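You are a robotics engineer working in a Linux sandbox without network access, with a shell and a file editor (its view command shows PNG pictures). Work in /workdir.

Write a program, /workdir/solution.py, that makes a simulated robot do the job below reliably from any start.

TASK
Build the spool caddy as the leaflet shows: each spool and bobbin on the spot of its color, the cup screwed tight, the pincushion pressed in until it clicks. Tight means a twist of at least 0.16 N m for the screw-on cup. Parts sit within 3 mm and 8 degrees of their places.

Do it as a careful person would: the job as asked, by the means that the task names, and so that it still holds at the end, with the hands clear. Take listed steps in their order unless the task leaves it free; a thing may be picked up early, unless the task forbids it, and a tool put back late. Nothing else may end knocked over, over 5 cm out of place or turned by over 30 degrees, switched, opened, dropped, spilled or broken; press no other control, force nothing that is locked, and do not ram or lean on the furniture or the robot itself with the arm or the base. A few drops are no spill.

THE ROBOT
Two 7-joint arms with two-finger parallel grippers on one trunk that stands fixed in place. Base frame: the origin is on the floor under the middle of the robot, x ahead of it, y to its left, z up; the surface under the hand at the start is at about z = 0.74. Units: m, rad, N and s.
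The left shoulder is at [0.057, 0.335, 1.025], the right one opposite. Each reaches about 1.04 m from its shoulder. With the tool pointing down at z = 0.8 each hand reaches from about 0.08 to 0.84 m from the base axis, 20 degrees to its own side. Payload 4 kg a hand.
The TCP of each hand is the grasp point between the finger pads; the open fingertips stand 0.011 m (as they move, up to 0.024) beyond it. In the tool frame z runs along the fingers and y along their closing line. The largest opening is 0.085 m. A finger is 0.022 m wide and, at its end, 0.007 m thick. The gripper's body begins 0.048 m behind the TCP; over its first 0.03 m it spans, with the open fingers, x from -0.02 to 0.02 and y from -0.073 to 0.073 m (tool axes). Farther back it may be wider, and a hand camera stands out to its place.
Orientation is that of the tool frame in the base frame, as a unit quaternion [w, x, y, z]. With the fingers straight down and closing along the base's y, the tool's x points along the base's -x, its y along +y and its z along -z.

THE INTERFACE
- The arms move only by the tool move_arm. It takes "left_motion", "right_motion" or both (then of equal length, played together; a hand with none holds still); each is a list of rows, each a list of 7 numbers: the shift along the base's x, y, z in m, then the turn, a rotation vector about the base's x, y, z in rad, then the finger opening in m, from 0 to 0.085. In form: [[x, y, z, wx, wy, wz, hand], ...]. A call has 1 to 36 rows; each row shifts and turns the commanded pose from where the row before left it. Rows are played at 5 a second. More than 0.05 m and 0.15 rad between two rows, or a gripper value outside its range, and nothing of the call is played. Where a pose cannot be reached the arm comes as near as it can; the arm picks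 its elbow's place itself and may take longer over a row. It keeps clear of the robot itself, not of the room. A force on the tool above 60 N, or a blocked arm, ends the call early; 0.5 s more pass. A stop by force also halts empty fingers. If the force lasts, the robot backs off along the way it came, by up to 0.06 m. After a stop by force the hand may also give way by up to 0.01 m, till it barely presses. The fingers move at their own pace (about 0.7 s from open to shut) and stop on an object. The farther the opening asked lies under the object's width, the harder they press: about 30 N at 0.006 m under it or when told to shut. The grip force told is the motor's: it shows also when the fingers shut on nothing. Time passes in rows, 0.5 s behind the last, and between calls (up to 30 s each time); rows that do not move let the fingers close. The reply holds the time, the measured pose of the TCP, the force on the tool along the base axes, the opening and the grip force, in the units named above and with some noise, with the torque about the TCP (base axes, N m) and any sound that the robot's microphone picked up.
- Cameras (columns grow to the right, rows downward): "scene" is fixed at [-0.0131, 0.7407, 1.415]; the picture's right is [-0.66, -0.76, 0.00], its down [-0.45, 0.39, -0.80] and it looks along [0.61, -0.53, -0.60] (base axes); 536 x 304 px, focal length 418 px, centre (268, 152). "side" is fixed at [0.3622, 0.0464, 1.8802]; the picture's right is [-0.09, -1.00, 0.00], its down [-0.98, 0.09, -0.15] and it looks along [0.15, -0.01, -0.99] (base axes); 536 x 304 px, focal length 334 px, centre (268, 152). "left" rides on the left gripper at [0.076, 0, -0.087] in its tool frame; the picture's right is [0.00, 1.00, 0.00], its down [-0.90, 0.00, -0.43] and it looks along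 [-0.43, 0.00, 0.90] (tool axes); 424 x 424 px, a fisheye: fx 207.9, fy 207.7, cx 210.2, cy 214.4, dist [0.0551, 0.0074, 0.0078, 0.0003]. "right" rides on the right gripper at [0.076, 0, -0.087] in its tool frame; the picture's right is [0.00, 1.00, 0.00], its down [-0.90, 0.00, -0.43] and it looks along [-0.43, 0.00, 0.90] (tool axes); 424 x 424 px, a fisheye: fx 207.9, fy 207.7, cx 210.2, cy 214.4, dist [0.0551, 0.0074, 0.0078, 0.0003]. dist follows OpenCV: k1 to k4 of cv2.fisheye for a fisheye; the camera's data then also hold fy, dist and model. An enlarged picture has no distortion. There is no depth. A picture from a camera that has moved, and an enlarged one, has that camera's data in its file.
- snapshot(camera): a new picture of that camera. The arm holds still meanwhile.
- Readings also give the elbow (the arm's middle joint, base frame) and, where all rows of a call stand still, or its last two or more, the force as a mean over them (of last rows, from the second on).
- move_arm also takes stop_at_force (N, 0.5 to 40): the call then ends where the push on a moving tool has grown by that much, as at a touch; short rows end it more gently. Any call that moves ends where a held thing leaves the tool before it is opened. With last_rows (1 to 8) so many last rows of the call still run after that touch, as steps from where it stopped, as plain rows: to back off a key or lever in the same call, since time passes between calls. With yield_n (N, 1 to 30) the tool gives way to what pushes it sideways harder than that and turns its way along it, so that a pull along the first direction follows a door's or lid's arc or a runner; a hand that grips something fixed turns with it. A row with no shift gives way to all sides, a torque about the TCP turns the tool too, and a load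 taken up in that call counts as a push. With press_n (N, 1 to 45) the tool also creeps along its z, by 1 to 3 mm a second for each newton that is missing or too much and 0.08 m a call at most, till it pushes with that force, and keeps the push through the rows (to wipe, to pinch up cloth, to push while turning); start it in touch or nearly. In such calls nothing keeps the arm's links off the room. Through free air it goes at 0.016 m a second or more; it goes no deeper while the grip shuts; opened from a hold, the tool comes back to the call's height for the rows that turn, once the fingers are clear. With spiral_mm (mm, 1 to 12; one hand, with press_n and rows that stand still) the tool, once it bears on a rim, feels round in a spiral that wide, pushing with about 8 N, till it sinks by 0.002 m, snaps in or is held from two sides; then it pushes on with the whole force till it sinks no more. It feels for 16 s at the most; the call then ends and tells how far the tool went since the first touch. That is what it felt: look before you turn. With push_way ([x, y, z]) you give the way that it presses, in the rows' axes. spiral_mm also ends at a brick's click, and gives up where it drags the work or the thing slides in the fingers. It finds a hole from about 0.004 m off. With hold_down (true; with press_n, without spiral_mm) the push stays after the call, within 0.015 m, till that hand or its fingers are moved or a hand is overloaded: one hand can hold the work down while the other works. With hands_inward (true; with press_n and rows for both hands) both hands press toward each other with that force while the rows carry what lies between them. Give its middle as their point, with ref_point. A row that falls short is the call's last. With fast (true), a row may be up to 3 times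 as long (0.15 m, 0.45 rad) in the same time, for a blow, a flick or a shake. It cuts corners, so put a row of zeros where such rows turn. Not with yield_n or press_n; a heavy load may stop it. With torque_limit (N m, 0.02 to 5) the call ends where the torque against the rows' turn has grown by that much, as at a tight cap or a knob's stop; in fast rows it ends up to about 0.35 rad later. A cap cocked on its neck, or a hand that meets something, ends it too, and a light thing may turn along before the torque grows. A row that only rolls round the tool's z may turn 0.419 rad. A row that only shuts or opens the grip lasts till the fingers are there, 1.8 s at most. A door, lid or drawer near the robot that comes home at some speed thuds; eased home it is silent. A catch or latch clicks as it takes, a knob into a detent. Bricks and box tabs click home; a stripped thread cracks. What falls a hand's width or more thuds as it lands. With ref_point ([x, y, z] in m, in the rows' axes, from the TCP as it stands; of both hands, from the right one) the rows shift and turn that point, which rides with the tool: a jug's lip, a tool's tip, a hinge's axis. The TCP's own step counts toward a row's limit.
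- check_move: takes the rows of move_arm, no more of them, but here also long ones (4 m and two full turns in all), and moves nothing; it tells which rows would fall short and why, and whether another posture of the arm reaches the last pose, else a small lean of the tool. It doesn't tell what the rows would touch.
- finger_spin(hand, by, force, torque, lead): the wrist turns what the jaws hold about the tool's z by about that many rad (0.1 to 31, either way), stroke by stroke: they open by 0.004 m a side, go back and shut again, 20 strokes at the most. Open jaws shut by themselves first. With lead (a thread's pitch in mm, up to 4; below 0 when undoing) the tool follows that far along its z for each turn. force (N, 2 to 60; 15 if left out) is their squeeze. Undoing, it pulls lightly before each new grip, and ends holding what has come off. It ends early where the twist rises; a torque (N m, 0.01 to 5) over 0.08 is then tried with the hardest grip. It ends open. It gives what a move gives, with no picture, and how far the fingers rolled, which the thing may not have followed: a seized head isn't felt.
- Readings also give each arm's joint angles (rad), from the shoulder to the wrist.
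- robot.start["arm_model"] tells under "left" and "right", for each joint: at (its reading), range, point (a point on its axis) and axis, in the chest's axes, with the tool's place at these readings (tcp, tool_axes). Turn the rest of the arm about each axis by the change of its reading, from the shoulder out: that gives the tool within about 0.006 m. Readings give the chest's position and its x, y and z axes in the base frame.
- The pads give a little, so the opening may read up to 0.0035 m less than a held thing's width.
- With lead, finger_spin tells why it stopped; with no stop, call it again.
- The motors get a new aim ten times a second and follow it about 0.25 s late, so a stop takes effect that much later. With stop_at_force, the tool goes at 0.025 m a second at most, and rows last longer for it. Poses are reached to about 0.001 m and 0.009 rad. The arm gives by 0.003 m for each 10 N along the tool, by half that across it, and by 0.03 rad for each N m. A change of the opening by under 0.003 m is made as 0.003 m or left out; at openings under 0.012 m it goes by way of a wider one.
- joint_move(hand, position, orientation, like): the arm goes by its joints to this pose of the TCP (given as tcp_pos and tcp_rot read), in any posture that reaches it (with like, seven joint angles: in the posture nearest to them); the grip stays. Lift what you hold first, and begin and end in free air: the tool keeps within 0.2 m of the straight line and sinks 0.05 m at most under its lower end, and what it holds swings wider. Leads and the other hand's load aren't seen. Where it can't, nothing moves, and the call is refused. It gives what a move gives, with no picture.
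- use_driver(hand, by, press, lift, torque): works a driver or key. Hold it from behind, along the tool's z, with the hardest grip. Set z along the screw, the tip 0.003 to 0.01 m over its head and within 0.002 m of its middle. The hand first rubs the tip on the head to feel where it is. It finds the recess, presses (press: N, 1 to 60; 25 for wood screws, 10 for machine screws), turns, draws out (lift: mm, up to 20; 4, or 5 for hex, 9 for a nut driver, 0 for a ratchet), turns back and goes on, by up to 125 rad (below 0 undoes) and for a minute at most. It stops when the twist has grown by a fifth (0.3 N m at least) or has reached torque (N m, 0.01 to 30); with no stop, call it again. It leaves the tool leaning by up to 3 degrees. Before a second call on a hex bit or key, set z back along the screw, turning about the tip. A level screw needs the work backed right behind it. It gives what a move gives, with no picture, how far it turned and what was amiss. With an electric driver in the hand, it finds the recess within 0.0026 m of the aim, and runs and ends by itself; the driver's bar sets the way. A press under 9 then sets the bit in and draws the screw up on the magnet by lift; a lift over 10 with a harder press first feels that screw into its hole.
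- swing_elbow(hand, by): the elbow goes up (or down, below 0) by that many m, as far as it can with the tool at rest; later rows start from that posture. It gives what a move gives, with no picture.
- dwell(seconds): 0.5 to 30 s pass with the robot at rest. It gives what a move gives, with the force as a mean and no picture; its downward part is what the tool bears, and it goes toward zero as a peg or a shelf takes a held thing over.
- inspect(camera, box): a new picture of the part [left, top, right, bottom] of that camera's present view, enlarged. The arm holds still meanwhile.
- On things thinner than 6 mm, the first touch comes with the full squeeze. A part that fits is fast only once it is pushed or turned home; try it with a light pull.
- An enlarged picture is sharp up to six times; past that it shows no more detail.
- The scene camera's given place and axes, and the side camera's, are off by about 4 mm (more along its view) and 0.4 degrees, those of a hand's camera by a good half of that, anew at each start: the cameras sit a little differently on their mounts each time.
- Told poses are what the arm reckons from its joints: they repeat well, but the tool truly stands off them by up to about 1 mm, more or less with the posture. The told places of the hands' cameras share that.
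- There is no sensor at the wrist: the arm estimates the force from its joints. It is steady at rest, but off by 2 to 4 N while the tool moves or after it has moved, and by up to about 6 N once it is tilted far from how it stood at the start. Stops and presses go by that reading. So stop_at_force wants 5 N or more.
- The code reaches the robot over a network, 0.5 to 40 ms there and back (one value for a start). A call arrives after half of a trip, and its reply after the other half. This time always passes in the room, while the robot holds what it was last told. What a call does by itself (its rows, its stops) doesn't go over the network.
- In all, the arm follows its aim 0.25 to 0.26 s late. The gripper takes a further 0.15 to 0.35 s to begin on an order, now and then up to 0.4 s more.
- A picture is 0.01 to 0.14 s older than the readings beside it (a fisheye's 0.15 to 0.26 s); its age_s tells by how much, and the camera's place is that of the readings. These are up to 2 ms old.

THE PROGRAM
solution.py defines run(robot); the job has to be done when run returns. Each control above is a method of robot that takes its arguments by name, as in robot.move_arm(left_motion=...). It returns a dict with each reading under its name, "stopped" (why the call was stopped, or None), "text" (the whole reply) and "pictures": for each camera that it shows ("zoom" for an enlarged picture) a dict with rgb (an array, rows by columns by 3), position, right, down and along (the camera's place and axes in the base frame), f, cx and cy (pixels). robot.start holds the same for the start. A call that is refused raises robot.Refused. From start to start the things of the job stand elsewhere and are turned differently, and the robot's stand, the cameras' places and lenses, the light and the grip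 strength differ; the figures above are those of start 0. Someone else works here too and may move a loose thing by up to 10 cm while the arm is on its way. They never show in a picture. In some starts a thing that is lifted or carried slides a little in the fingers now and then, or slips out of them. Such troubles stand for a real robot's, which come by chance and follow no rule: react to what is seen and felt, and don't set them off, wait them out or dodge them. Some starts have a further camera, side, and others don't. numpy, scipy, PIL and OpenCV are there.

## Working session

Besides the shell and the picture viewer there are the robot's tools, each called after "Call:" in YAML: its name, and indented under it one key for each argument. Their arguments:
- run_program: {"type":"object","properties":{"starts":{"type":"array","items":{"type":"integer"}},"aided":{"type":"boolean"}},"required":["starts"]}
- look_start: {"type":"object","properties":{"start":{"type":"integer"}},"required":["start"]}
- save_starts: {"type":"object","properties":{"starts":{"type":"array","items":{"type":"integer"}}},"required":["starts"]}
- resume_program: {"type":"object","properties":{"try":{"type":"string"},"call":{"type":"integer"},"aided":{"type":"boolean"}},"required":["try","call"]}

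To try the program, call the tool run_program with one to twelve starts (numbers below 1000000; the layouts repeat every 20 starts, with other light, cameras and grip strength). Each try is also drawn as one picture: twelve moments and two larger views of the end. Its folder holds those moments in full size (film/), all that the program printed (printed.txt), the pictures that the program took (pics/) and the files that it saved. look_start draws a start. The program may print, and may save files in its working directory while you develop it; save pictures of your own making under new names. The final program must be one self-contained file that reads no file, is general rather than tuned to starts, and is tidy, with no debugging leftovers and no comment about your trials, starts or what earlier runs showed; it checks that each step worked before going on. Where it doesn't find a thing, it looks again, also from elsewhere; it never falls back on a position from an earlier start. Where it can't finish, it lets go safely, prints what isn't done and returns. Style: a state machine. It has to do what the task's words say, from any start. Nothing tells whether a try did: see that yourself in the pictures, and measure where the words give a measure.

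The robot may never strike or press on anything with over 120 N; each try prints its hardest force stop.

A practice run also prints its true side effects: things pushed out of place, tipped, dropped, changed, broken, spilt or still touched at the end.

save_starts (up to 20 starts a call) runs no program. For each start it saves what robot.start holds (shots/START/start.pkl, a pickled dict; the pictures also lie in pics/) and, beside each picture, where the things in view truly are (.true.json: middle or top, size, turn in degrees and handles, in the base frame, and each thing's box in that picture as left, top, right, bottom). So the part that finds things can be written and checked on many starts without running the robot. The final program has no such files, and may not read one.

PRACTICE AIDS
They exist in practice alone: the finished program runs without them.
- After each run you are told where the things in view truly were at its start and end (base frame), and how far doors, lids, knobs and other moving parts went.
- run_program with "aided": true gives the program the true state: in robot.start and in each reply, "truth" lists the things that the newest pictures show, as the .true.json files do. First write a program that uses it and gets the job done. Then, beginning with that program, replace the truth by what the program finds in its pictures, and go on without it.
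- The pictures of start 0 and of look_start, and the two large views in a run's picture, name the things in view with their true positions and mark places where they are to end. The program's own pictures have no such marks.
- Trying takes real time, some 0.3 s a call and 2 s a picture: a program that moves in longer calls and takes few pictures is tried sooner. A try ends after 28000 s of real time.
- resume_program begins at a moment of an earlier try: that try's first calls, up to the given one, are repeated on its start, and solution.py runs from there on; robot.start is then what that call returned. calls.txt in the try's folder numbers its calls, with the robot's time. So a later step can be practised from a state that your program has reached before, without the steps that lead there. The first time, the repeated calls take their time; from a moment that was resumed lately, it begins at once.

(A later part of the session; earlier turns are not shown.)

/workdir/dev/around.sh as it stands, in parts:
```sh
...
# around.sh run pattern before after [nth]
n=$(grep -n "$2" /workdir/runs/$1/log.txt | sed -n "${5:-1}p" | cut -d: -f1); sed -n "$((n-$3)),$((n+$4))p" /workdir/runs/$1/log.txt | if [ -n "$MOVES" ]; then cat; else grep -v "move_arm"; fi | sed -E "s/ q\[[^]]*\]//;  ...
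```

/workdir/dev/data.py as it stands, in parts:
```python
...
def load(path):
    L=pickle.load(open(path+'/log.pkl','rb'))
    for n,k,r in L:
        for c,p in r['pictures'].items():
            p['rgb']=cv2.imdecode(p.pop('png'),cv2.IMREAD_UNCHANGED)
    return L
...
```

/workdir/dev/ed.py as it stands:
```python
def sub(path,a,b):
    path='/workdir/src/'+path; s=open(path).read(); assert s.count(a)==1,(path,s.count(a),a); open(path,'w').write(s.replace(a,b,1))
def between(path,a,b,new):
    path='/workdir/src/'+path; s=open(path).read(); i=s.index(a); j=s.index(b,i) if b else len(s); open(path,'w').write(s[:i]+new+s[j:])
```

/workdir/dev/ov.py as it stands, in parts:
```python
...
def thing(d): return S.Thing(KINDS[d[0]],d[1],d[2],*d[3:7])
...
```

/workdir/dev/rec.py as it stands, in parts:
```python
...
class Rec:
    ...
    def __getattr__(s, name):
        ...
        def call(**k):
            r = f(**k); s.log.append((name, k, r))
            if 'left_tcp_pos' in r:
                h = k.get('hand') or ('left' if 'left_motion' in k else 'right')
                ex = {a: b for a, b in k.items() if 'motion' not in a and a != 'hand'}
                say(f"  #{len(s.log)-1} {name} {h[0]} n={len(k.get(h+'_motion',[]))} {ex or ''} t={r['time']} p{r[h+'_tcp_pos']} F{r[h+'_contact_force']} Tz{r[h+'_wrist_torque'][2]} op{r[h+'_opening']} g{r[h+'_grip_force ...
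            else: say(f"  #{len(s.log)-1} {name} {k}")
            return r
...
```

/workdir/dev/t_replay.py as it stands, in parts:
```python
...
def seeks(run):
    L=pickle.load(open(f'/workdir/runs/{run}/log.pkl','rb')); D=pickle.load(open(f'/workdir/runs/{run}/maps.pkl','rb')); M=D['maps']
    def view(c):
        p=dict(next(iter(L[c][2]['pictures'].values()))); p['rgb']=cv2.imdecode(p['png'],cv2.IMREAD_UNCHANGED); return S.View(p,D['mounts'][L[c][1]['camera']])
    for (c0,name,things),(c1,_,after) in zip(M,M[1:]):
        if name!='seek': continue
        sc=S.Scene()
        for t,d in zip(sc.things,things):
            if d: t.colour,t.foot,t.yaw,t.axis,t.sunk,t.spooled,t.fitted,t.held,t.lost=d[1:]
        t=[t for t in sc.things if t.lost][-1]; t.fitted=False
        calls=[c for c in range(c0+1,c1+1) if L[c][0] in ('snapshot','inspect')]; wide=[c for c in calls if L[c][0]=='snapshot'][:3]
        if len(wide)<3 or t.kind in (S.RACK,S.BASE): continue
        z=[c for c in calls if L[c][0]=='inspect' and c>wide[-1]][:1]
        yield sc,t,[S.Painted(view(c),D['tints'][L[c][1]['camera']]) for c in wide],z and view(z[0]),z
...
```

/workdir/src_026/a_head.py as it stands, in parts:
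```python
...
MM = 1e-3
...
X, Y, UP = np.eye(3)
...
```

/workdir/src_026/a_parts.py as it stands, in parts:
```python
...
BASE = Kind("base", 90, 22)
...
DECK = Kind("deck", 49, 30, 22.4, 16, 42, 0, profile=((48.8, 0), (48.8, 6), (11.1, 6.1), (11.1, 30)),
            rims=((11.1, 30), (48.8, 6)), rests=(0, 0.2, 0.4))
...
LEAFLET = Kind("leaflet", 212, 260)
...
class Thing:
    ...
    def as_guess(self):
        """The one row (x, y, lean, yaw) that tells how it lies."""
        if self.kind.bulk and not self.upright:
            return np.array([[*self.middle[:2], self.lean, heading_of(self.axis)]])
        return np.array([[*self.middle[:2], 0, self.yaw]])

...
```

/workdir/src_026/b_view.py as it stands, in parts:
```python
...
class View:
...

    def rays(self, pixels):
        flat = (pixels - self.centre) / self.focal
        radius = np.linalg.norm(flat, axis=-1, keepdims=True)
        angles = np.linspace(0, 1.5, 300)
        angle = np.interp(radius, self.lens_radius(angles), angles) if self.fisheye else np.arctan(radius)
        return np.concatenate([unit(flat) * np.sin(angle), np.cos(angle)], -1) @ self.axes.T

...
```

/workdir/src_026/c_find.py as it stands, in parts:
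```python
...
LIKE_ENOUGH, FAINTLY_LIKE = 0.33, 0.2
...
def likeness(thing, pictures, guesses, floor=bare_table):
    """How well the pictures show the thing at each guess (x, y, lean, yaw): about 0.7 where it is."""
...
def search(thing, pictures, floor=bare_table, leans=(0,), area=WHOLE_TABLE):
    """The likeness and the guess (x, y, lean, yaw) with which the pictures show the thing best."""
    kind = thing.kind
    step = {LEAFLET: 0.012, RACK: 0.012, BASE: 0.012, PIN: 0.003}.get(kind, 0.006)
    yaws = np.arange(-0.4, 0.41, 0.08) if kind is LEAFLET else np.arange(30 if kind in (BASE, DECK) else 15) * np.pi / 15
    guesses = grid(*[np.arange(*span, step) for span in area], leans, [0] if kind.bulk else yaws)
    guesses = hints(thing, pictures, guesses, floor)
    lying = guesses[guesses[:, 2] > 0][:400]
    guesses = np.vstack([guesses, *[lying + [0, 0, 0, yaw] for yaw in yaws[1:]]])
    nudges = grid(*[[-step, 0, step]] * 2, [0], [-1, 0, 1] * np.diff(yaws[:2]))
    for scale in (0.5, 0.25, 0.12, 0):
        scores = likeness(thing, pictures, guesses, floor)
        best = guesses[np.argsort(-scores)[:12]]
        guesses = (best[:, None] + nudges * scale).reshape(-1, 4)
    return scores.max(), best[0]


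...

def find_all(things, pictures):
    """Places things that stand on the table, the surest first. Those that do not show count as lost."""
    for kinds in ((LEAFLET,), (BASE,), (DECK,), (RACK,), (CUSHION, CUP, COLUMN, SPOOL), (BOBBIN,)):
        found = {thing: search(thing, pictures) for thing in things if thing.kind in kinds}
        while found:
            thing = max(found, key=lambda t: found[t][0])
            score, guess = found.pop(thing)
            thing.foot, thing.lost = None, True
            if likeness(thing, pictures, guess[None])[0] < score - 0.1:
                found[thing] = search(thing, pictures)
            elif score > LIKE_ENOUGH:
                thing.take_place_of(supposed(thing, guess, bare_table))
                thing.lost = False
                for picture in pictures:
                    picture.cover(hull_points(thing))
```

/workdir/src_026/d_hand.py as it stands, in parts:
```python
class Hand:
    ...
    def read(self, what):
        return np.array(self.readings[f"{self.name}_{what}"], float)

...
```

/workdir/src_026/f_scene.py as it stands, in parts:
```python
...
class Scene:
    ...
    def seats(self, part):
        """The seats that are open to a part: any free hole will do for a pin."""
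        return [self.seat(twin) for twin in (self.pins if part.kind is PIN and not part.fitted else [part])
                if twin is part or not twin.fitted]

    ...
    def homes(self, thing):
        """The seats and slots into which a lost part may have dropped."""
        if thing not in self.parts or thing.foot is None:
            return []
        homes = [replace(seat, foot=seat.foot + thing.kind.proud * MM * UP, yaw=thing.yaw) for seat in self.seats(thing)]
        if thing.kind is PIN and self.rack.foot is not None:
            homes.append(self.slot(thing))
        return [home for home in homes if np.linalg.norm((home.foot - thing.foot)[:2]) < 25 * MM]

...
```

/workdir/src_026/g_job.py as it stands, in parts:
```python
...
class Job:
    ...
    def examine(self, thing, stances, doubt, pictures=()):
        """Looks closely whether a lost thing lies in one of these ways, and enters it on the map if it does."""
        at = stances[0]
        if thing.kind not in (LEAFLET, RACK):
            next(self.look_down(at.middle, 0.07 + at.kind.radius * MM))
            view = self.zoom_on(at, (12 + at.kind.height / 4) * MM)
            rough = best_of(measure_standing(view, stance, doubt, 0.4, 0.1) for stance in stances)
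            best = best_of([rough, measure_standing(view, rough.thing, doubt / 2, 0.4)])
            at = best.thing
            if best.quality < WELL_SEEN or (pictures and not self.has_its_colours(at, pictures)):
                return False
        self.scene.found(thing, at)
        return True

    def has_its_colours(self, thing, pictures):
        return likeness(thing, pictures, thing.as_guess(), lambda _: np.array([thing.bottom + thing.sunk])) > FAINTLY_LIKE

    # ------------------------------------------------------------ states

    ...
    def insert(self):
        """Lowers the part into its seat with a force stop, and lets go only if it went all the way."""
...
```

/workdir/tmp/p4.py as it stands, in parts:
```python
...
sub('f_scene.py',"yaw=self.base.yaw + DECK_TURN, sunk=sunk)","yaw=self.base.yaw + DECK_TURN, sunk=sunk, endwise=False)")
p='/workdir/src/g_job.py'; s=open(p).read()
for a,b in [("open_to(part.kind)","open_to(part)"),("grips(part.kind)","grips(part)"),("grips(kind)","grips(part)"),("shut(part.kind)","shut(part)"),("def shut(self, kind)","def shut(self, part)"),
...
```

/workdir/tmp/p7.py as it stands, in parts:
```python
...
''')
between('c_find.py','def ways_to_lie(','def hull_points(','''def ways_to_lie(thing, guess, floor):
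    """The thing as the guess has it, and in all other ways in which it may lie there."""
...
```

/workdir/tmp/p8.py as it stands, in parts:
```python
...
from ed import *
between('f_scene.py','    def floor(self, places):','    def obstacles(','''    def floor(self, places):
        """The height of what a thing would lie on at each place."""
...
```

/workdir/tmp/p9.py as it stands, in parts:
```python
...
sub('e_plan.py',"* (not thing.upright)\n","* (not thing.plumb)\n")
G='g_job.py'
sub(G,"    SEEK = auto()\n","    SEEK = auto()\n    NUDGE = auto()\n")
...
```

```bash
cd /workdir && python3 - <<'E'
import sys; sys.path.insert(0,'dev')
from ed import *
between('b_view.py','\n    def rays(self',None,'\n\n')
sub('c_find.py','''    yaws = np.arange(-0.4, 0.41, 0.08) if kind is LEAFLET else np.arange(30 if kind in (BASE, DECK) else 15) * np.pi / 15
''','''    half_turns = 2 if kind in (BASE, DECK) else 1
    yaws = np.arange(-0.4, 0.41, 0.08) if kind is LEAFLET else np.arange(15 * half_turns) * np.pi / 15
''')
sub('f_scene.py','''        homes = [replace(seat, foot=seat.foot + thing.kind.proud * MM * UP, yaw=thing.yaw) for seat in self.seats(thing)]
''','''        homes = [replace(seat, foot=seat.foot + thing.kind.proud * MM * UP, yaw=thing.yaw)
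                 for seat in self.seats(thing)]
''')
sub('g_job.py','''    def has_its_colours(self, thing, pictures):
        return likeness(thing, pictures, thing.as_guess(), lambda _: np.array([thing.bottom + thing.sunk])) > FAINTLY_LIKE

''','')
s=open('src/g_job.py').read().replace('self.has_its_colours','has_its_colours'); open('src/g_job.py','w').write(s)
sub('c_find.py','''def find_all(things''','''def has_its_colours(thing, pictures):
    floor = np.array([thing.bottom + thing.sunk])
    return likeness(thing, pictures, thing.as_guess(), lambda _: floor) > FAINTLY_LIKE


def find_all(things''')
E
tail -12 src/b_view.py | cat -A | tail -6; ./build.sh dev && awk 'length>120' src/*.py | wc -l
```

```text
            return self.centre + self.focal * seen[..., :2] / seen[..., 2:]$
        off = np.maximum(np.hypot(seen[..., :1], seen[..., 1:2]), 1e-9)$
        radius = self.lens_radius(np.arctan2(off, seen[..., 2:]))$
        return self.centre + self.focal * seen[..., :2] * radius / off$
$
$
0
```

Call:
run_program:
  starts: [220,221,222,223,224,225,226,227,228,229]
  aided: true

```text
start 220: the program ran to its end; ended at 842 s after 448 calls; force stops 0; side effects: none; picture: runs/028_start220/film.png
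truly, at the start (base frame, m): caddy base middle [0.653, 0.1, 0.815], turned -90.0 degrees; spool pin middle [0.605, 0.382, 0.778], turned -90.0 degrees; quilting spool middle [0.669, 0.328, 0.762], turned 28.0 degrees; plastic bobbin middle [0.719, -0.047, 0.746], turned 178.0 degrees; spool pin middle [0.605, 0.346, 0.778], turned -90.0 degrees; quilting spool middle [0.68, 0.231, 0.762], turned 114.0 degrees; plastic bobbin middle [0.461, -0.193, 0.746], turned -154.0 degrees; spool pin middle [0.605, 0.31, 0.778], turned -90.0 degrees; quilting spool middle [0.46, 0.314, 0.762], turned -101.0 degrees; plastic bobbin middle [0.776, -0.05, 0.746], turned -43.0 degrees; spool pin middle [0.605, 0.274, 0.778], turned -90.0 degrees; quilting spool middle [0.771, 0.243, 0.762], turned -37.0 degrees; plastic bobbin middle [0.646, -0.3, 0.746], turned 106.0 degrees; spool pin middle [0.605, 0.238, 0.778], turned -90.0 degrees; quilting spool middle [0.557, 0.448, 0.762], turned -149.0 degrees; plastic bobbin middle [0.808, -0.177, 0.746], turned 178.0 degrees
truly, at the end (base frame, m): caddy base middle [0.653, 0.099, 0.815], turned -90.0 degrees; quilting spool middle [0.585, 0.1, 0.784], turned 8.0 degrees; plastic bobbin middle [0.627, 0.078, 0.859], turned 158.0 degrees; quilting spool middle [0.632, 0.035, 0.784], turned 115.0 degrees; plastic bobbin middle [0.666, 0.068, 0.859], turned -111.0 degrees; spool pin middle [0.633, 0.034, 0.78], turned -77.0 degrees; quilting spool middle [0.71, 0.059, 0.784], turned 13.0 degrees; plastic bobbin middle [0.688, 0.101, 0.859], turned -19.0 degrees; quilting spool middle [0.71, 0.141, 0.784], turned -135.0 degrees; plastic bobbin middle [0.662, 0.134, 0.859], turned 100.0 degrees; spool pin middle [0.632, 0.165, 0.78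], turned -45.0 degrees; quilting spool middle [0.632, 0.166, 0.784], turned -151.0 degrees; plastic bobbin middle [0.624, 0.119, 0.859], turned -171.0 degrees; turned column middle [0.654, 0.1, 0.804], turned -20.0 degrees; bobbin deck middle [0.654, 0.1, 0.862], turned -87.0 degrees; screw-on cup middle [0.653, 0.099, 0.892], turned 106.0 degrees
The caddy is built.

start 221: the program ran to its end; ended at 888 s after 469 calls; force stops 0; side effects: none; picture: runs/028_start221/film.png
truly, at the start (base frame, m): caddy base middle [0.671, 0.14, 0.815], turned -91.0 degrees; spool pin middle [0.683, 0.44, 0.778], turned -70.0 degrees; quilting spool middle [0.823, 0.476, 0.762], turned 156.0 degrees; plastic bobbin middle [0.624, -0.229, 0.746], turned 157.0 degrees; spool pin middle [0.695, 0.406, 0.778], turned -70.0 degrees; quilting spool middle [0.542, 0.534, 0.762], turned -37.0 degrees; plastic bobbin middle [0.517, 0.041, 0.746], turned -4.0 degrees; spool pin middle [0.708, 0.372, 0.778], turned -70.0 degrees; quilting spool middle [0.892, 0.433, 0.762], turned 105.0 degrees; plastic bobbin middle [0.528, -0.255, 0.746], turned -178.0 degrees; spool pin middle [0.72, 0.339, 0.778], turned -70.0 degrees; quilting spool middle [0.544, 0.418, 0.762], turned -107.0 degrees; plastic bobbin middle [0.678, -0.17, 0.746], turned 123.0 degrees; spool pin middle [0.733, 0.305, 0.778], turned -70.0 degrees; quilting spool middle [0.6, 0.268, 0.762], turned 73.0 degrees; plastic bobbin middle [0.486, -0.105, 0.746], turned -173.0 degrees
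truly, at the end (base frame, m): caddy base middle [0.671, 0.139, 0.815], turned -92.0 degrees; quilting spool middle [0.603, 0.142, 0.784], turned -177.0 degrees; plastic bobbin middle [0.642, 0.121, 0.859], turned 89.0 degrees; quilting spool middle [0.648, 0.075, 0.784], turned -39.0 degrees; plastic bobbin middle [0.68, 0.106, 0.859], turned 57.0 degrees; spool pin middle [0.602, 0.142, 0.78], turned -68.0 degrees; quilting spool middle [0.725, 0.097, 0.784], turned 163.0 degrees; plastic bobbin middle [0.706, 0.138, 0.859], turned -118.0 degrees; quilting spool middle [0.728, 0.179, 0.784], turned -19.0 degrees; plastic bobbin middle [0.684, 0.172, 0.859], turned 76.0 degrees; spool pin middle [0.648, 0.074, 0.78], turned -84.0 degrees; quilting spool middle [0.652, 0.206, 0.784], turned 67.0 degrees; plastic bobbin middle [0.645, 0.161, 0.859], turned -163.0 degrees; turned column middle [0.672, 0.139, 0.804], turned -164.0 degrees; bobbin deck middle [0.671, 0.139, 0.862], turned -93.0 degrees; screw-on cup middle [0.671, 0.139, 0.892], turned 17.0 degrees
aim (pin): the left arm stopped in row 12 (left hand): the held thing left the tool
The caddy is built.

start 222: the program ran to its end; ended at 858 s after 455 calls; force stops 0; side effects: none; picture: runs/028_start222/film.png
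truly, at the start (base frame, m): caddy base middle [0.625, -0.043, 0.815], turned -94.0 degrees; spool pin middle [0.559, 0.307, 0.778], turned -90.0 degrees; quilting spool middle [0.485, 0.311, 0.762], turned 129.0 degrees; plastic bobbin middle [0.688, -0.427, 0.746], turned 38.0 degrees; spool pin middle [0.559, 0.271, 0.778], turned -90.0 degrees; quilting spool middle [0.676, 0.343, 0.762], turned -99.0 degrees; plastic bobbin middle [0.469, 0.061, 0.746], turned 66.0 degrees; spool pin middle [0.559, 0.235, 0.778], turned -90.0 degrees; quilting spool middle [0.531, 0.467, 0.762], turned -29.0 degrees; plastic bobbin middle [0.721, -0.375, 0.746], turned -45.0 degrees; spool pin middle [0.56, 0.199, 0.778], turned -90.0 degrees; quilting spool middle [0.672, 0.209, 0.762], turned -56.0 degrees; plastic bobbin middle [0.459, -0.058, 0.746], turned -25.0 degrees; spool pin middle [0.56, 0.163, 0.778], turned -90.0 degrees; quilting spool middle [0.404, 0.112, 0.762], turned 89.0 degrees; plastic bobbin middle [0.442, -0.151, 0.746], turned 22.0 degrees
truly, at the end (base frame, m): caddy base middle [0.626, -0.042, 0.815], turned -95.0 degrees; quilting spool middle [0.557, -0.037, 0.784], turned 170.0 degrees; plastic bobbin middle [0.597, -0.06, 0.859], turned 73.0 degrees; spool pin middle [0.685, -0.006, 0.78], turned 178.0 degrees; quilting spool middle [0.6, -0.106, 0.784], turned -84.0 degrees; plastic bobbin middle [0.634, -0.076, 0.859], turned 136.0 degrees; quilting spool middle [0.678, -0.087, 0.784], turned 44.0 degrees; plastic bobbin middle [0.66, -0.045, 0.859], turned -43.0 degrees; spool pin middle [0.61, 0.025, 0.78], turned -53.0 degrees; quilting spool middle [0.684, -0.006, 0.784], turned -127.0 degrees; plastic bobbin middle [0.639, -0.01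, 0.859], turned -159.0 degrees; spool pin middle [0.557, -0.037, 0.78], turned -77.0 degrees; quilting spool middle [0.61, 0.024, 0.784], turned 82.0 degrees; plastic bobbin middle [0.6, -0.02, 0.859], turned 33.0 degrees; turned column middle [0.626, -0.042, 0.804], turned 135.0 degrees; bobbin deck middle [0.626, -0.042, 0.862], turned -94.0 degrees
grip (red spool): the fingers did not close on the red spool
The caddy is built.

start 223: the program ran to its end; ended at 838 s after 447 calls; force stops 0; side effects: none; picture: runs/028_start223/film.png
truly, at the start (base frame, m): caddy base middle [0.619, 0.026, 0.815], turned -100.0 degrees; spool pin middle [0.562, 0.36, 0.778], turned -83.0 degrees; quilting spool middle [0.556, 0.417, 0.762], turned -41.0 degrees; plastic bobbin middle [0.36, -0.036, 0.746], turned 89.0 degrees; spool pin middle [0.566, 0.324, 0.778], turned -83.0 degrees; quilting spool middle [0.676, 0.358, 0.762], turned 172.0 degrees; plastic bobbin middle [0.586, -0.108, 0.746], turned -102.0 degrees; spool pin middle [0.57, 0.288, 0.778], turned -83.0 degrees; quilting spool middle [0.393, 0.061, 0.762], turned -117.0 degrees; plastic bobbin middle [0.668, -0.397, 0.746], turned 135.0 degrees; spool pin middle [0.574, 0.253, 0.778], turned -83.0 degrees; quilting spool middle [0.741, 0.349, 0.762], turned -138.0 degrees; plastic bobbin middle [0.737, -0.327, 0.746], turned -46.0 degrees; spool pin middle [0.578, 0.217, 0.778], turned -83.0 degrees; quilting spool middle [0.389, 0.303, 0.762], turned -95.0 degrees; plastic bobbin middle [0.474, -0.216, 0.746], turned -142.0 degrees
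truly, at the end (base frame, m): caddy base middle [0.619, 0.026, 0.815], turned -103.0 degrees; spool pin middle [0.665, -0.026, 0.78], turned -3.0 degrees; quilting spool middle [0.552, 0.042, 0.784], turned -42.0 degrees; plastic bobbin middle [0.587, 0.014, 0.859], turned 156.0 degrees; spool pin middle [0.683, 0.054, 0.78], turned -7.0 degrees; quilting spool middle [0.584, -0.034, 0.784], turned 168.0 degrees; plastic bobbin middle [0.621, -0.008, 0.859], turned -131.0 degrees; spool pin middle [0.584, -0.034, 0.78], turned -90.0 degrees; quilting spool middle [0.665, -0.025, 0.784], turned -53.0 degrees; plastic bobbin middle [0.653, 0.018, 0.859], turned 49.0 degrees; spool pin middle [0.552, 0.041, 0.78], turned -59.0 degrees; quilting spool middle [0.683, 0.054, 0.784], turned -165.0 degrees; plastic bobbin middle [0.638, 0.055, 0.859], turned -37.0 degrees; quilting spool middle [0.613, 0.094, 0.784], turned -34.0 degrees; plastic bobbin middle [0.597, 0.053, 0.859], turned -138.0 degrees; turned column middle [0.62, 0.026, 0.804], turned 84.0 degrees
The caddy is built.

start 224: the program ran to its end; ended at 841 s after 446 calls; force stops 0; side effects: none; picture: runs/028_start224/film.png
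truly, at the start (base frame, m): caddy base middle [0.683, 0.141, 0.815], turned 92.0 degrees; spool pin middle [0.54, 0.362, 0.778], turned -112.0 degrees; quilting spool middle [0.639, 0.353, 0.762], turned 41.0 degrees; plastic bobbin middle [0.662, -0.231, 0.746], turned 175.0 degrees; spool pin middle [0.527, 0.328, 0.778], turned -112.0 degrees; quilting spool middle [0.696, 0.456, 0.762], turned -2.0 degrees; plastic bobbin middle [0.757, -0.056, 0.746], turned 57.0 degrees; spool pin middle [0.513, 0.295, 0.778], turned -112.0 degrees; quilting spool middle [0.51, 0.522, 0.762], turned 111.0 degrees; plastic bobbin middle [0.5, 0.104, 0.746], turned -54.0 degrees; spool pin middle [0.499, 0.262, 0.778], turned -112.0 degrees; quilting spool middle [0.724, 0.523, 0.762], turned 93.0 degrees; plastic bobbin middle [0.581, -0.227, 0.746], turned -135.0 degrees; spool pin middle [0.485, 0.229, 0.778], turned -112.0 degrees; quilting spool middle [0.734, 0.32, 0.762], turned -28.0 degrees; plastic bobbin middle [0.438, 0.064, 0.746], turned 4.0 degrees
truly, at the end (base frame, m): caddy base middle [0.683, 0.141, 0.815], turned 92.0 degrees; spool pin middle [0.752, 0.144, 0.78], turned -54.0 degrees; quilting spool middle [0.751, 0.145, 0.784], turned 95.0 degrees; plastic bobbin middle [0.711, 0.163, 0.859], turned -107.0 degrees; quilting spool middle [0.702, 0.208, 0.784], turned 2.0 degrees; plastic bobbin middle [0.672, 0.175, 0.859], turned 39.0 degrees; quilting spool middle [0.626, 0.18, 0.784], turned 91.0 degrees; plastic bobbin middle [0.649, 0.14, 0.859], turned -14.0 degrees; spool pin middle [0.629, 0.099, 0.78], turned -145.0 degrees; quilting spool middle [0.629, 0.099, 0.784], turned 144.0 degrees; plastic bobbin middle [0.674, 0.108, 0.859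], turned 176.0 degrees; quilting spool middle [0.706, 0.076, 0.784], turned -32.0 degrees; plastic bobbin middle [0.713, 0.122, 0.859], turned -99.0 degrees; turned column middle [0.684, 0.141, 0.804], turned 44.0 degrees; bobbin deck middle [0.684, 0.141, 0.862], turned 92.0 degrees; screw-on cup middle [0.683, 0.141, 0.892], turned -43.0 degrees
The caddy is built.

start 225: the program ran to its end; ended at 882 s after 473 calls; force stops 0; side effects: none; picture: runs/028_start225/film.png
truly, at the start (base frame, m): caddy base middle [0.627, -0.02, 0.815], turned -92.0 degrees; spool pin middle [0.555, 0.332, 0.778], turned -90.0 degrees; quilting spool middle [0.65, 0.199, 0.762], turned 114.0 degrees; plastic bobbin middle [0.739, -0.252, 0.746], turned 27.0 degrees; spool pin middle [0.555, 0.296, 0.778], turned -90.0 degrees; quilting spool middle [0.635, 0.365, 0.762], turned -176.0 degrees; plastic bobbin middle [0.556, 0.123, 0.746], turned 161.0 degrees; spool pin middle [0.555, 0.26, 0.778], turned -90.0 degrees; quilting spool middle [0.494, 0.218, 0.762], turned -52.0 degrees; plastic bobbin middle [0.655, -0.326, 0.746], turned -128.0 degrees; spool pin middle [0.555, 0.224, 0.778], turned -90.0 degrees; quilting spool middle [0.725, 0.276, 0.762], turned -166.0 degrees; plastic bobbin middle [0.451, -0.174, 0.746], turned -47.0 degrees; spool pin middle [0.555, 0.188, 0.778], turned -90.0 degrees; quilting spool middle [0.416, 0.035, 0.762], turned -137.0 degrees; plastic bobbin middle [0.587, -0.46, 0.746], turned 68.0 degrees
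truly, at the end (base frame, m): caddy base middle [0.628, -0.02, 0.815], turned -92.0 degrees; quilting spool middle [0.558, -0.018, 0.784], turned 173.0 degrees; plastic bobbin middle [0.598, -0.04, 0.859], turned 56.0 degrees; spool pin middle [0.685, 0.018, 0.78], turned 1.0 degrees; quilting spool middle [0.604, -0.085, 0.784], turned -136.0 degrees; plastic bobbin middle [0.637, -0.053, 0.859], turned -159.0 degrees; spool pin middle [0.604, -0.084, 0.78], turned -40.0 degrees; quilting spool middle [0.681, -0.063, 0.784], turned -65.0 degrees; plastic bobbin middle [0.662, -0.021, 0.859], turned 137.0 degrees; spool pin middle [0.609, 0.047, 0.78], turned -75.0 degrees; quilting spool middle [0.685, 0.019, 0.784], turned -178.0 degrees; plastic bobbin middle [0.64, 0.013, 0.859], turned -50.0 degrees; spool pin middle [0.558, -0.017, 0.78], turned -79.0 degrees; quilting spool middle [0.61, 0.047, 0.784], turned -138.0 degrees; plastic bobbin middle [0.6, 0.002, 0.859], turned 52.0 degrees; turned column middle [0.627, -0.019, 0.804], turned -40.0 degrees
grip (red spool): the fingers did not close on the red spool
The caddy is built.

start 226: the program ran to its end; ended at 820 s after 439 calls; force stops 0; side effects: none; picture: runs/028_start226/film.png
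truly, at the start (base frame, m): caddy base middle [0.609, -0.098, 0.815], turned -91.0 degrees; spool pin middle [0.571, 0.269, 0.778], turned -112.0 degrees; quilting spool middle [0.702, 0.345, 0.762], turned 46.0 degrees; plastic bobbin middle [0.494, -0.325, 0.746], turned 76.0 degrees; spool pin middle [0.558, 0.236, 0.778], turned -112.0 degrees; quilting spool middle [0.708, 0.15, 0.762], turned 172.0 degrees; plastic bobbin middle [0.426, -0.061, 0.746], turned 120.0 degrees; spool pin middle [0.545, 0.202, 0.778], turned -112.0 degrees; quilting spool middle [0.777, 0.182, 0.762], turned -2.0 degrees; plastic bobbin middle [0.774, -0.513, 0.746], turned -9.0 degrees; spool pin middle [0.531, 0.169, 0.778], turned -112.0 degrees; quilting spool middle [0.526, 0.056, 0.762], turned -118.0 degrees; plastic bobbin middle [0.502, -0.226, 0.746], turned -97.0 degrees; spool pin middle [0.518, 0.135, 0.778], turned -112.0 degrees; quilting spool middle [0.662, 0.071, 0.762], turned -45.0 degrees; plastic bobbin middle [0.592, -0.52, 0.746], turned 44.0 degrees
truly, at the end (base frame, m): caddy base middle [0.61, -0.097, 0.815], turned -98.0 degrees; spool pin middle [0.671, -0.065, 0.78], turned -22.0 degrees; quilting spool middle [0.542, -0.087, 0.784], turned 37.0 degrees; plastic bobbin middle [0.578, -0.113, 0.859], turned 97.0 degrees; quilting spool middle [0.58, -0.158, 0.784], turned 172.0 degrees; plastic bobbin middle [0.614, -0.132, 0.859], turned 100.0 degrees; quilting spool middle [0.66, -0.145, 0.784], turned -25.0 degrees; plastic bobbin middle [0.644, -0.103, 0.859], turned 8.0 degrees; spool pin middle [0.542, -0.087, 0.78], turned -88.0 degrees; quilting spool middle [0.671, -0.064, 0.784], turned -132.0 degrees; plastic bobbin middle [0.626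, -0.067, 0.859], turned -62.0 degrees; spool pin middle [0.598, -0.029, 0.78], turned -133.0 degrees; quilting spool middle [0.598, -0.028, 0.784], turned -53.0 degrees; plastic bobbin middle [0.586, -0.072, 0.859], turned 28.0 degrees; turned column middle [0.61, -0.097, 0.804], turned -105.0 degrees; bobbin deck middle [0.61, -0.098, 0.862], turned -100.0 degrees
The caddy is built.

start 227: the program ran to its end; ended at 883 s after 477 calls; force stops 0; side effects: none; picture: runs/028_start227/film.png
truly, at the start (base frame, m): caddy base middle [0.713, 0.08, 0.815], turned -95.0 degrees; spool pin middle [0.753, 0.42, 0.778], turned -126.0 degrees; quilting spool middle [0.73, 0.493, 0.762], turned -33.0 degrees; plastic bobbin middle [0.596, -0.381, 0.746], turned 141.0 degrees; spool pin middle [0.732, 0.391, 0.778], turned -126.0 degrees; quilting spool middle [0.665, 0.498, 0.762], turned 152.0 degrees; plastic bobbin middle [0.909, -0.284, 0.746], turned -37.0 degrees; spool pin middle [0.71, 0.362, 0.778], turned -126.0 degrees; quilting spool middle [0.577, 0.0, 0.762], turned 124.0 degrees; plastic bobbin middle [0.598, -0.249, 0.746], turned -11.0 degrees; spool pin middle [0.689, 0.333, 0.778], turned -126.0 degrees; quilting spool middle [0.869, 0.437, 0.762], turned 147.0 degrees; plastic bobbin middle [0.473, -0.028, 0.746], turned 86.0 degrees; spool pin middle [0.668, 0.304, 0.778], turned -126.0 degrees; quilting spool middle [0.513, 0.459, 0.762], turned -19.0 degrees; plastic bobbin middle [0.54, -0.299, 0.746], turned -111.0 degrees
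truly, at the end (base frame, m): caddy base middle [0.713, 0.08, 0.815], turned -102.0 degrees; spool pin middle [0.759, 0.029, 0.78], turned -115.0 degrees; quilting spool middle [0.645, 0.094, 0.784], turned -23.0 degrees; plastic bobbin middle [0.682, 0.065, 0.859], turned 78.0 degrees; quilting spool middle [0.679, 0.021, 0.784], turned -162.0 degrees; plastic bobbin middle [0.718, 0.046, 0.859], turned -6.0 degrees; spool pin middle [0.678, 0.02, 0.78], turned -172.0 degrees; quilting spool middle [0.759, 0.029, 0.784], turned 58.0 degrees; plastic bobbin middle [0.748, 0.074, 0.859], turned 25.0 degrees; spool pin middle [0.706, 0.149, 0.78], turned 171.0 degrees; quilting spool middle [0.777, 0.109, 0.784], turned 92.0 degrees; plastic bobbin middle [0.73, 0.11, 0.859], turned 58.0 degrees; quilting spool middle [0.707, 0.149, 0.784], turned 26.0 degrees; plastic bobbin middle [0.689, 0.105, 0.859], turned -117.0 degrees; turned column middle [0.713, 0.081, 0.804], turned 4.0 degrees; bobbin deck middle [0.713, 0.08, 0.862], turned -101.0 degrees
The caddy is built.

start 228: the program ran to its end; ended at 834 s after 445 calls; force stops 0; side effects: none; picture: runs/028_start228/film.png
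truly, at the start (base frame, m): caddy base middle [0.597, 0.005, 0.815], turned -80.0 degrees; spool pin middle [0.665, 0.378, 0.778], turned -95.0 degrees; quilting spool middle [0.956, 0.377, 0.762], turned 128.0 degrees; plastic bobbin middle [0.646, -0.235, 0.746], turned 44.0 degrees; spool pin middle [0.662, 0.342, 0.778], turned -95.0 degrees; quilting spool middle [0.82, 0.32, 0.762], turned 165.0 degrees; plastic bobbin middle [0.536, -0.25, 0.746], turned -174.0 degrees; spool pin middle [0.659, 0.306, 0.778], turned -95.0 degrees; quilting spool middle [0.756, 0.101, 0.762], turned 32.0 degrees; plastic bobbin middle [0.769, -0.419, 0.746], turned 1.0 degrees; spool pin middle [0.656, 0.27, 0.778], turned -95.0 degrees; quilting spool middle [0.654, 0.177, 0.762], turned -120.0 degrees; plastic bobbin middle [0.62, -0.135, 0.746], turned -159.0 degrees; spool pin middle [0.653, 0.235, 0.778], turned -95.0 degrees; quilting spool middle [0.724, 0.364, 0.762], turned 95.0 degrees; plastic bobbin middle [0.604, -0.322, 0.746], turned -12.0 degrees
truly, at the end (base frame, m): caddy base middle [0.598, 0.006, 0.815], turned -84.0 degrees; quilting spool middle [0.531, -0.002, 0.784], turned 145.0 degrees; plastic bobbin middle [0.573, -0.018, 0.859], turned 73.0 degrees; quilting spool middle [0.585, -0.063, 0.784], turned -169.0 degrees; plastic bobbin middle [0.613, -0.025, 0.859], turned 121.0 degrees; spool pin middle [0.649, 0.052, 0.78], turned -102.0 degrees; quilting spool middle [0.659, -0.029, 0.784], turned 55.0 degrees; plastic bobbin middle [0.634, 0.01, 0.859], turned -12.0 degrees; spool pin middle [0.57, 0.068, 0.78], turned -59.0 degrees; quilting spool middle [0.65, 0.053, 0.784], turned -124.0 degrees; plastic bobbin middle [0.604, 0.04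, 0.859], turned 170.0 degrees; spool pin middle [0.53, -0.002, 0.78], turned -68.0 degrees; quilting spool middle [0.57, 0.068, 0.784], turned 70.0 degrees; plastic bobbin middle [0.568, 0.023, 0.859], turned -23.0 degrees; turned column middle [0.599, 0.006, 0.804], turned -158.0 degrees; bobbin deck middle [0.598, 0.006, 0.862], turned -82.0 degrees
The caddy is built.

start 229: the program ran to its end; ended at 953 s after 515 calls; force stops 0; side effects: none; picture: runs/028_start229/film.png
truly, at the start (base frame, m): caddy base middle [0.644, -0.014, 0.815], turned -93.0 degrees; spool pin middle [0.635, 0.282, 0.778], turned -78.0 degrees; quilting spool middle [0.772, 0.223, 0.762], turned 50.0 degrees; plastic bobbin middle [0.629, -0.173, 0.746], turned -144.0 degrees; spool pin middle [0.642, 0.247, 0.778], turned -78.0 degrees; quilting spool middle [0.492, 0.164, 0.762], turned -139.0 degrees; plastic bobbin middle [0.77, -0.157, 0.746], turned -113.0 degrees; spool pin middle [0.65, 0.212, 0.778], turned -78.0 degrees; quilting spool middle [0.739, 0.462, 0.762], turned -150.0 degrees; plastic bobbin middle [0.737, -0.428, 0.746], turned -80.0 degrees; spool pin middle [0.657, 0.176, 0.778], turned -78.0 degrees; quilting spool middle [0.745, 0.306, 0.762], turned -45.0 degrees; plastic bobbin middle [0.688, -0.219, 0.746], turned 139.0 degrees; spool pin middle [0.665, 0.141, 0.778], turned -78.0 degrees; quilting spool middle [0.656, 0.43, 0.762], turned -163.0 degrees; plastic bobbin middle [0.509, 0.069, 0.746], turned 143.0 degrees
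truly, at the end (base frame, m): caddy base middle [0.643, -0.013, 0.815], turned -101.0 degrees; quilting spool middle [0.574, -0.001, 0.784], turned 69.0 degrees; plastic bobbin middle [0.612, -0.027, 0.859], turned -139.0 degrees; quilting spool middle [0.609, -0.074, 0.784], turned -155.0 degrees; plastic bobbin middle [0.647, -0.048, 0.859], turned -164.0 degrees; quilting spool middle [0.69, -0.064, 0.784], turned -120.0 degrees; plastic bobbin middle [0.677, -0.02, 0.859], turned -133.0 degrees; spool pin middle [0.635, 0.055, 0.78], turned -54.0 degrees; quilting spool middle [0.705, 0.016, 0.784], turned -67.0 degrees; plastic bobbin middle [0.661, 0.017, 0.859], turned 115.0 degrees; spool pin middle [0.575, 0.0, 0.78], turned -67.0 degrees; quilting spool middle [0.635, 0.056, 0.784], turned -172.0 degrees; plastic bobbin middle [0.62, 0.012, 0.859], turned 110.0 degrees; turned column middle [0.643, -0.013, 0.804], turned 1.0 degrees; bobbin deck middle [0.643, -0.013, 0.862], turned -101.0 degrees; screw-on cup middle [0.643, -0.013, 0.892], turned -23.0 degrees
grip (yellow spool): the fingers did not close on the yellow spool
The caddy is built.
```

```bash
cd /workdir && cat > dev/judge.py <<'E'
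# judge.py RUN... : end state from the truth in an aided log, and margins from log.txt
import sys,pickle,re,numpy as np,glob,collections
Q=collections.defaultdict(list)
for run in sum([sorted(glob.glob('/workdir/runs/'+a+'*')) for a in sys.argv[1:]],[]):
    L=pickle.load(open(run+'/log.pkl','rb')); last={}
    for n,k,r in L:
        for t in r.get('truth') or []: last[t['name']]=t
    g=lambda s:next((t for n,t in last.items() if s in n),None)
    b=g('base'); out=[run.split('/')[-1]]
    for s in ('column','deck','cup','cushion'):
        t=g(s); out.append(f"{s} {np.linalg.norm(np.subtract(t['centre'],b['centre'])[:2])*1e3:.1f}/{t['centre'][2]:.3f}/t{t.get('tilt')}")
    out.append('dyaw %.0f'%((g('deck')['yaw']-b['yaw']+180)%360-180))
    log=open(run+'/log.txt').read().split('\n'); st=None; c=collections.Counter()
    for l in log:
        if l.startswith('=='): st=l.split()[1]; c[st]+=1
        m=re.match(r'    M (.*) q=(\S+)',l)
        if m and st!='seek': Q[st,m[1].split()[-1]].append((float(m[2]),run[-3:]))
    fz=max(np.linalg.norm(r[h+'_contact_force']) for n,k,r in L for h in('left','right') if h+'_contact_force' in r)
    out.append(f"ins {c['insert']} seek {c['seek']} turn {c['turn_deck']} screw {c['screw']} press {c['press']} setd {c['set_down']} Fmax {fz:.0f}")
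    print(' '.join(out))
print('; '.join(f"{k[0][:4]}/{k[1]} {min(v)[0]:.2f}({min(v)[1]}) p10 {np.percentile([x for x,_ in v],10):.2f}" for k,v in sorted(Q.items())))
E
python3 dev/judge.py 028
```

```text
028_start220 column 1.4/0.804/t0 deck 1.4/0.862/t0 cup 0.0/0.892/t0 cushion 120.6/0.985/t0 dyaw 3 ins 19 seek 0 turn 0 screw 1 press 1 setd 0 Fmax 18Traceback (most recent call last):
  File "/workdir/dev/judge.py", line 11, in <module>
    t=g(s); out.append(f"{s} {np.linalg.norm(np.subtract(t['centre'],b['centre'])[:2])*1e3:.1f}/{t['centre'][2]:.3f}/t{t.get('tilt')}")
                                                         ~^^^^^^^^^^
TypeError: 'NoneType' object is not subscriptable
```

```bash
cd /workdir && sed -i 's|t=g(s); out.append(\(.*\))$|t=g(s); out.append(\1 if t else s+" ?")|' dev/judge.py && python3 dev/judge.py 028; grep -A14 "^== press" runs/028_start222/log.txt | cut -c1-150
```

```text
028_start220 column 1.4/0.804/t0 deck 1.4/0.862/t0 cup 0.0/0.892/t0 cushion 120.6/0.985/t0 dyaw 3 ins 19 seek 0 turn 0 screw 1 press 1 setd 0 Fmax 18
== press pincushion left
  #445 move_arm l n=3  t=843.3 p[0.6277, -0.0433, 0.9912] F[0.6, -0.5, -0.6] Tz0.11 op0.0 g17.9 q[0.7, 0.78, 0.3, 0.92, -0.24, 1.23, 0.13]  
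  #446 move_arm l n=2 {'stop_at_force': 8} t=845.3 p[0.6277, -0.0439, 0.9615] F[-0.1, -0.2, 4.0] Tz0.32 op0.0 g15.0 q[0.7, 0.79, 0.29, 0.99, -0.24, 1.
  #447 move_arm l n=2  t=846.3 p[0.6277, -0.044, 0.9614] F[-0.8, 0.9, 7.0] Tz0.3 op0.0 g14.8 q[0.7, 0.79, 0.29, 0.99, -0.24, 1.14, 0.14]  
  #448 move_arm l n=2  t=847.2 p[0.6276, -0.044, 0.9613] F[-0.7, 0.7, 10.3] Tz0.28 op0.0 g14.6 q[0.7, 0.78, 0.29, 1.0, -0.24, 1.14, 0.14]  
  #449 move_arm l n=2  t=848.1 p[0.6276, -0.044, 0.9613] F[-1.4, 1.2, 12.4] Tz0.29 op0.0 g14.8 q[0.7, 0.78, 0.28, 1.0, -0.24, 1.13, 0.14]  
  #450 move_arm l n=2  t=849.0 p[0.6276, -0.044, 0.9612] F[-2.6, 1.9, 15.8] Tz0.29 op0.0 g15.2 q[0.7, 0.78, 0.28, 1.0, -0.24, 1.13, 0.14]  
  #451 move_arm l n=2  t=850.0 p[0.6277, -0.0441, 0.9612] F[-3.2, 2.3, 18.0] Tz0.3 op0.0 g15.1 q[0.7, 0.78, 0.28, 1.0, -0.24, 1.13, 0.14]  
  #452 move_arm l n=2  t=850.9 p[0.627, -0.044, 0.9603] F[-4.8, 3.4, 19.8] Tz0.27 op0.0 g15.3 q[0.7, 0.78, 0.28, 1.01, -0.24, 1.13, 0.14]  snap
  #453 move_arm l n=4  t=852.2 p[0.6277, -0.043, 0.9711] F[0.3, 0.7, -0.9] Tz-0.05 op0.0 g18.2 q[0.7, 0.78, 0.28, 0.96, -0.23, 1.18, 0.13]  
  #454 move_arm l n=6  t=853.9 p[0.6278, -0.0435, 1.0416] F[0.4, -0.2, -0.6] Tz0.05 op0.0 g17.7 q[0.68, 0.77, 0.28, 0.77, -0.22, 1.39, 0.1]  
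== choose pincushion left
== finish pincushion left
  #455 move_arm l n=17  t=857.9 p[0.4193, 0.4496, 1.0802] F[0.8, -0.4, -0.3] Tz-0.02 op0.0852 g0.0 q[0.23, -0.02, 0.63, 1.79, -0.1, 1.14, 0.44]  
!! The caddy is built.Traceback (most recent call last):
  File "/workdir/dev/judge.py", line 12, in <module>
    out.append('dyaw %.0f'%((g('deck')['yaw']-b['yaw']+180)%360-180))
                             ~~~~~~~~~^^^^^^^
TypeError: 'NoneType' object is not subscriptable
```

```bash
cd /workdir && python3 - <<'E'
s=open('dev/judge.py').read()
a=s.index("    for s in ('column'"); b=s.index("    log=open")
s=s[:a]+'''    snaps=[r.get('heard') for n,k,r in L if r.get('heard')]
    out.append(','.join(snaps))
    Z=[(r[h+'_wrist_torque'][2],r[h+'_grip_force']) for n,k,r in L for h in('left','right') if h+'_motion' in k]
'''+s[b:]
s=s.replace("        m=re.match(r'    M","""        m=re.search(r'Tz(\\S+) op\\S+ g(\\S+)',l)
        if m and st=='screw': T.append((float(m[1]),float(m[2])))
        m=re.match(r'    M""").replace("c=collections.Counter()","c=collections.Counter(); T=[]")
s=s.replace("    print(' '.join(out))","""    D=[round(a[0]-b[0],2) for a,b in zip(T,T[1:]) if a[1]>8 and b[1]<8]
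    print(' '.join(out),'twist',len(D),D[-4:])""")
open('dev/judge.py','w').write(s)
E
python3 dev/judge.py 028
```

```text
028_start220 snap ins 19 seek 0 turn 0 screw 1 press 1 setd 0 Fmax 18 twist 14 [-0.02, 0.34, 0.64, 0.69]
028_start221 thud,snap ins 20 seek 1 turn 0 screw 1 press 1 setd 0 Fmax 20 twist 11 [-0.05, 0.27, 0.59, 0.71]
028_start222 snap ins 19 seek 1 turn 0 screw 1 press 1 setd 0 Fmax 21 twist 11 [-0.01, -0.03, 0.4, 0.94]
028_start223 snap ins 19 seek 0 turn 0 screw 1 press 1 setd 0 Fmax 20 twist 12 [0.04, 0.37, 0.55, 0.72]
028_start224 snap ins 19 seek 0 turn 0 screw 1 press 1 setd 0 Fmax 24 twist 13 [0.0, 0.29, 0.6, 0.54]
028_start225 snap ins 20 seek 1 turn 0 screw 1 press 1 setd 0 Fmax 22 twist 13 [-0.04, 0.25, 0.8, 0.63]
028_start226 snap ins 20 seek 0 turn 0 screw 1 press 1 setd 0 Fmax 7 twist 10 [-0.04, 0.02, 0.46, 0.78]
028_start227 snap ins 19 seek 0 turn 1 screw 1 press 1 setd 0 Fmax 22 twist 17 [0.14, 0.15, 0.6, 0.68]
028_start228 snap ins 19 seek 0 turn 1 screw 1 press 1 setd 0 Fmax 22 twist 10 [0.02, 0.05, 0.54, 0.71]
028_start229 snap ins 20 seek 1 turn 0 screw 1 press 1 setd 0 Fmax 21 twist 23 [0.22, 0.26, 0.66, 0.79]
aim/bobbin 0.69(225) p10 0.76; aim/column 0.70(223) p10 0.71; aim/cup 0.81(225) p10 0.83; aim/deck 0.72(220) p10 0.75; aim/hole 0.78(224) p10 0.97; aim/pin 0.56(225) p10 0.66; aim/pincushion 0.75(224) p10 0.85; aim/rod 0.81(223) p10 0.84; aim/spool 0.79(228) p10 0.80; appr/bobbin 0.75(222) p10 0.78; appr/column 0.85(222) p10 0.89; appr/cup 0.84(227) p10 0.85; appr/deck 0.84(222) p10 0.86; appr/pin 0.62(221) p10 0.78; appr/pincushion 0.85(220) p10 0.87; appr/spool 0.81(225) p10 0.84; cali/base 0.87(227) p10 0.91; chec/bobbin 0.76(224) p10 0.81; chec/column 0.79(229) p10 0.82; chec/cup 0.84(221) p10 0.84; chec/deck 0.88(222)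 p10 0.90; chec/pin 0.81(226) p10 0.85; chec/pincushion 0.82(225) p10 0.82; chec/spool 0.85(223) p10 0.87; scre/cup 0.85(222) p10 0.86; turn/deck 0.88(228) p10 0.88
```

```bash
cd /workdir && awk '/^== insert pincushion/{f=1} f' runs/028_start226/log.txt | sed 's/ q\[[^]]*\]//' | cut -c1-150; grep -B1 -A22 "INJ\|^== insert" runs/028_start226/log.txt | grep -c . ; grep -n "^== aim" runs/028_start226/log.txt | awk '{print $3,$4}' | uniq -c | awk '$1>1'
```

```text
== insert pincushion left load z=0.9676 tilt=-0.39
  #419 move_arm l n=3  t=789.3 p[0.6081, -0.0985, 0.97] F[0.5, -0.1, 1.5] Tz-0.1 op0.0519 g36.5  
  #420 move_arm l n=2 {'stop_at_force': 8} t=791.0 p[0.6086, -0.098, 0.944] F[-1.6, 2.0, 0.8] Tz0.03 op0.0519 g36.2  
  #421 move_arm l n=6 {'stop_at_force': 8} t=792.5 p[0.6086, -0.0977, 0.9415] F[-1.9, 2.5, 1.4] Tz0.12 op0.0519 g36.5 stopped in row 5 (left hand): th
  #422 move_arm l n=6  t=795.0 p[0.6084, -0.0977, 1.0109] F[-0.2, 1.2, 0.0] Tz-0.03 op0.0519 g36.4  
== aim pincushion left load z=0.9760 tilt=-0.39
  #423 move_arm l n=3  t=797.0 p[0.6103, -0.1138, 1.0021] F[-0.9, 1.6, -0.3] Tz-0.07 op0.0519 g36.6  
  #424 snapshot {'camera': 'left'}
  #425 inspect {'camera': 'left', 'box': [143, 172, 281, 310]}
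    M pincushion q=0.90 d=[0.1, 0.6, -0.2] at=[0.6105, -0.1135, 0.967] ax=[0.004, 0.003, 1.0] dyaw=0.000
  #426 inspect {'camera': 'left', 'box': [167, 98, 257, 188]}
    M cup q=0.90 d=[0.2, 0.4, 0.0] at=[0.6091, -0.0979, 0.877] ax=[0.0, 0.0, 1.0] dyaw=0.000
== insert pincushion left load z=0.9670 tilt=-0.39
  #427 move_arm l n=3  t=798.4 p[0.6088, -0.0977, 0.9705] F[-1.3, 1.1, -1.0] Tz-0.07 op0.0519 g36.7  
  #428 move_arm l n=2 {'stop_at_force': 8} t=800.1 p[0.6086, -0.0982, 0.9446] F[-1.8, 0.9, 0.3] Tz0.1 op0.0519 g36.5  
  #429 move_arm l n=6 {'stop_at_force': 8} t=801.5 p[0.6094, -0.0977, 0.9416] F[-2.4, 1.5, 1.1] Tz0.08 op0.0519 g36.7 stopped in row 5 (left hand): th
  #430 move_arm l n=2 {'press_n': 10, 'spiral_mm': 4, 'push_way': [0, 0, -1]} t=804.4 p[0.6089, -0.0962, 0.9338] F[-2.0, 1.3, 0.7] Tz0.24 op0.0519 g36
    R pincushion dz=[0.4, 1.7, 2.0]
  #431 move_arm l n=1  t=805.6 p[0.6089, -0.0962, 0.9338] F[-1.8, 0.3, -0.1] Tz0.17 op0.0624 g0.1  
  #432 move_arm l n=6  t=807.3 p[0.6089, -0.0962, 1.0039] F[-0.3, 1.4, 0.4] Tz-0.12 op0.0624 g0.1  
== check pincushion left
  #433 move_arm l n=3  t=808.4 p[0.6088, -0.0963, 1.0037] F[-0.5, 1.4, 0.3] Tz-0.09 op0.0624 g0.1  
  #434 inspect {'camera': 'left', 'box': [162, 126, 260, 224]}
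    M pincushion q=0.95 d=[0.1, 0.1, -0.4] at=[0.6092, -0.0978, 0.8978] ax=[0.0, 0.0, 1.0] dyaw=0.000
== press pincushion left
  #435 move_arm l n=3  t=810.1 p[0.6093, -0.096, 0.9916] F[-0.9, 3.3, -0.6] Tz-0.12 op0.0 g26.6  
  #436 move_arm l n=2 {'stop_at_force': 8} t=812.2 p[0.6088, -0.0959, 0.9616] F[-0.6, 2.9, 4.8] Tz-0.22 op0.0 g26.1  
  #437 move_arm l n=3  t=813.3 p[0.6091, -0.0953, 0.9718] F[0.7, 0.9, -0.6] Tz-0.29 op0.0 g26.3  
  #438 move_arm l n=6  t=815.0 p[0.6091, -0.0956, 1.0417] F[-1.7, 1.1, -0.7] Tz-0.16 op0.0 g26.5  
== choose pincushion left
== finish pincushion left
  #439 move_arm l n=23  t=820.1 p[0.4196, 0.4503, 1.0803] F[-1.0, -0.5, -0.9] Tz0.1 op0.0849 g0.0  
!! The caddy is built.
484
      2 pin left
      2 pincushion left
```

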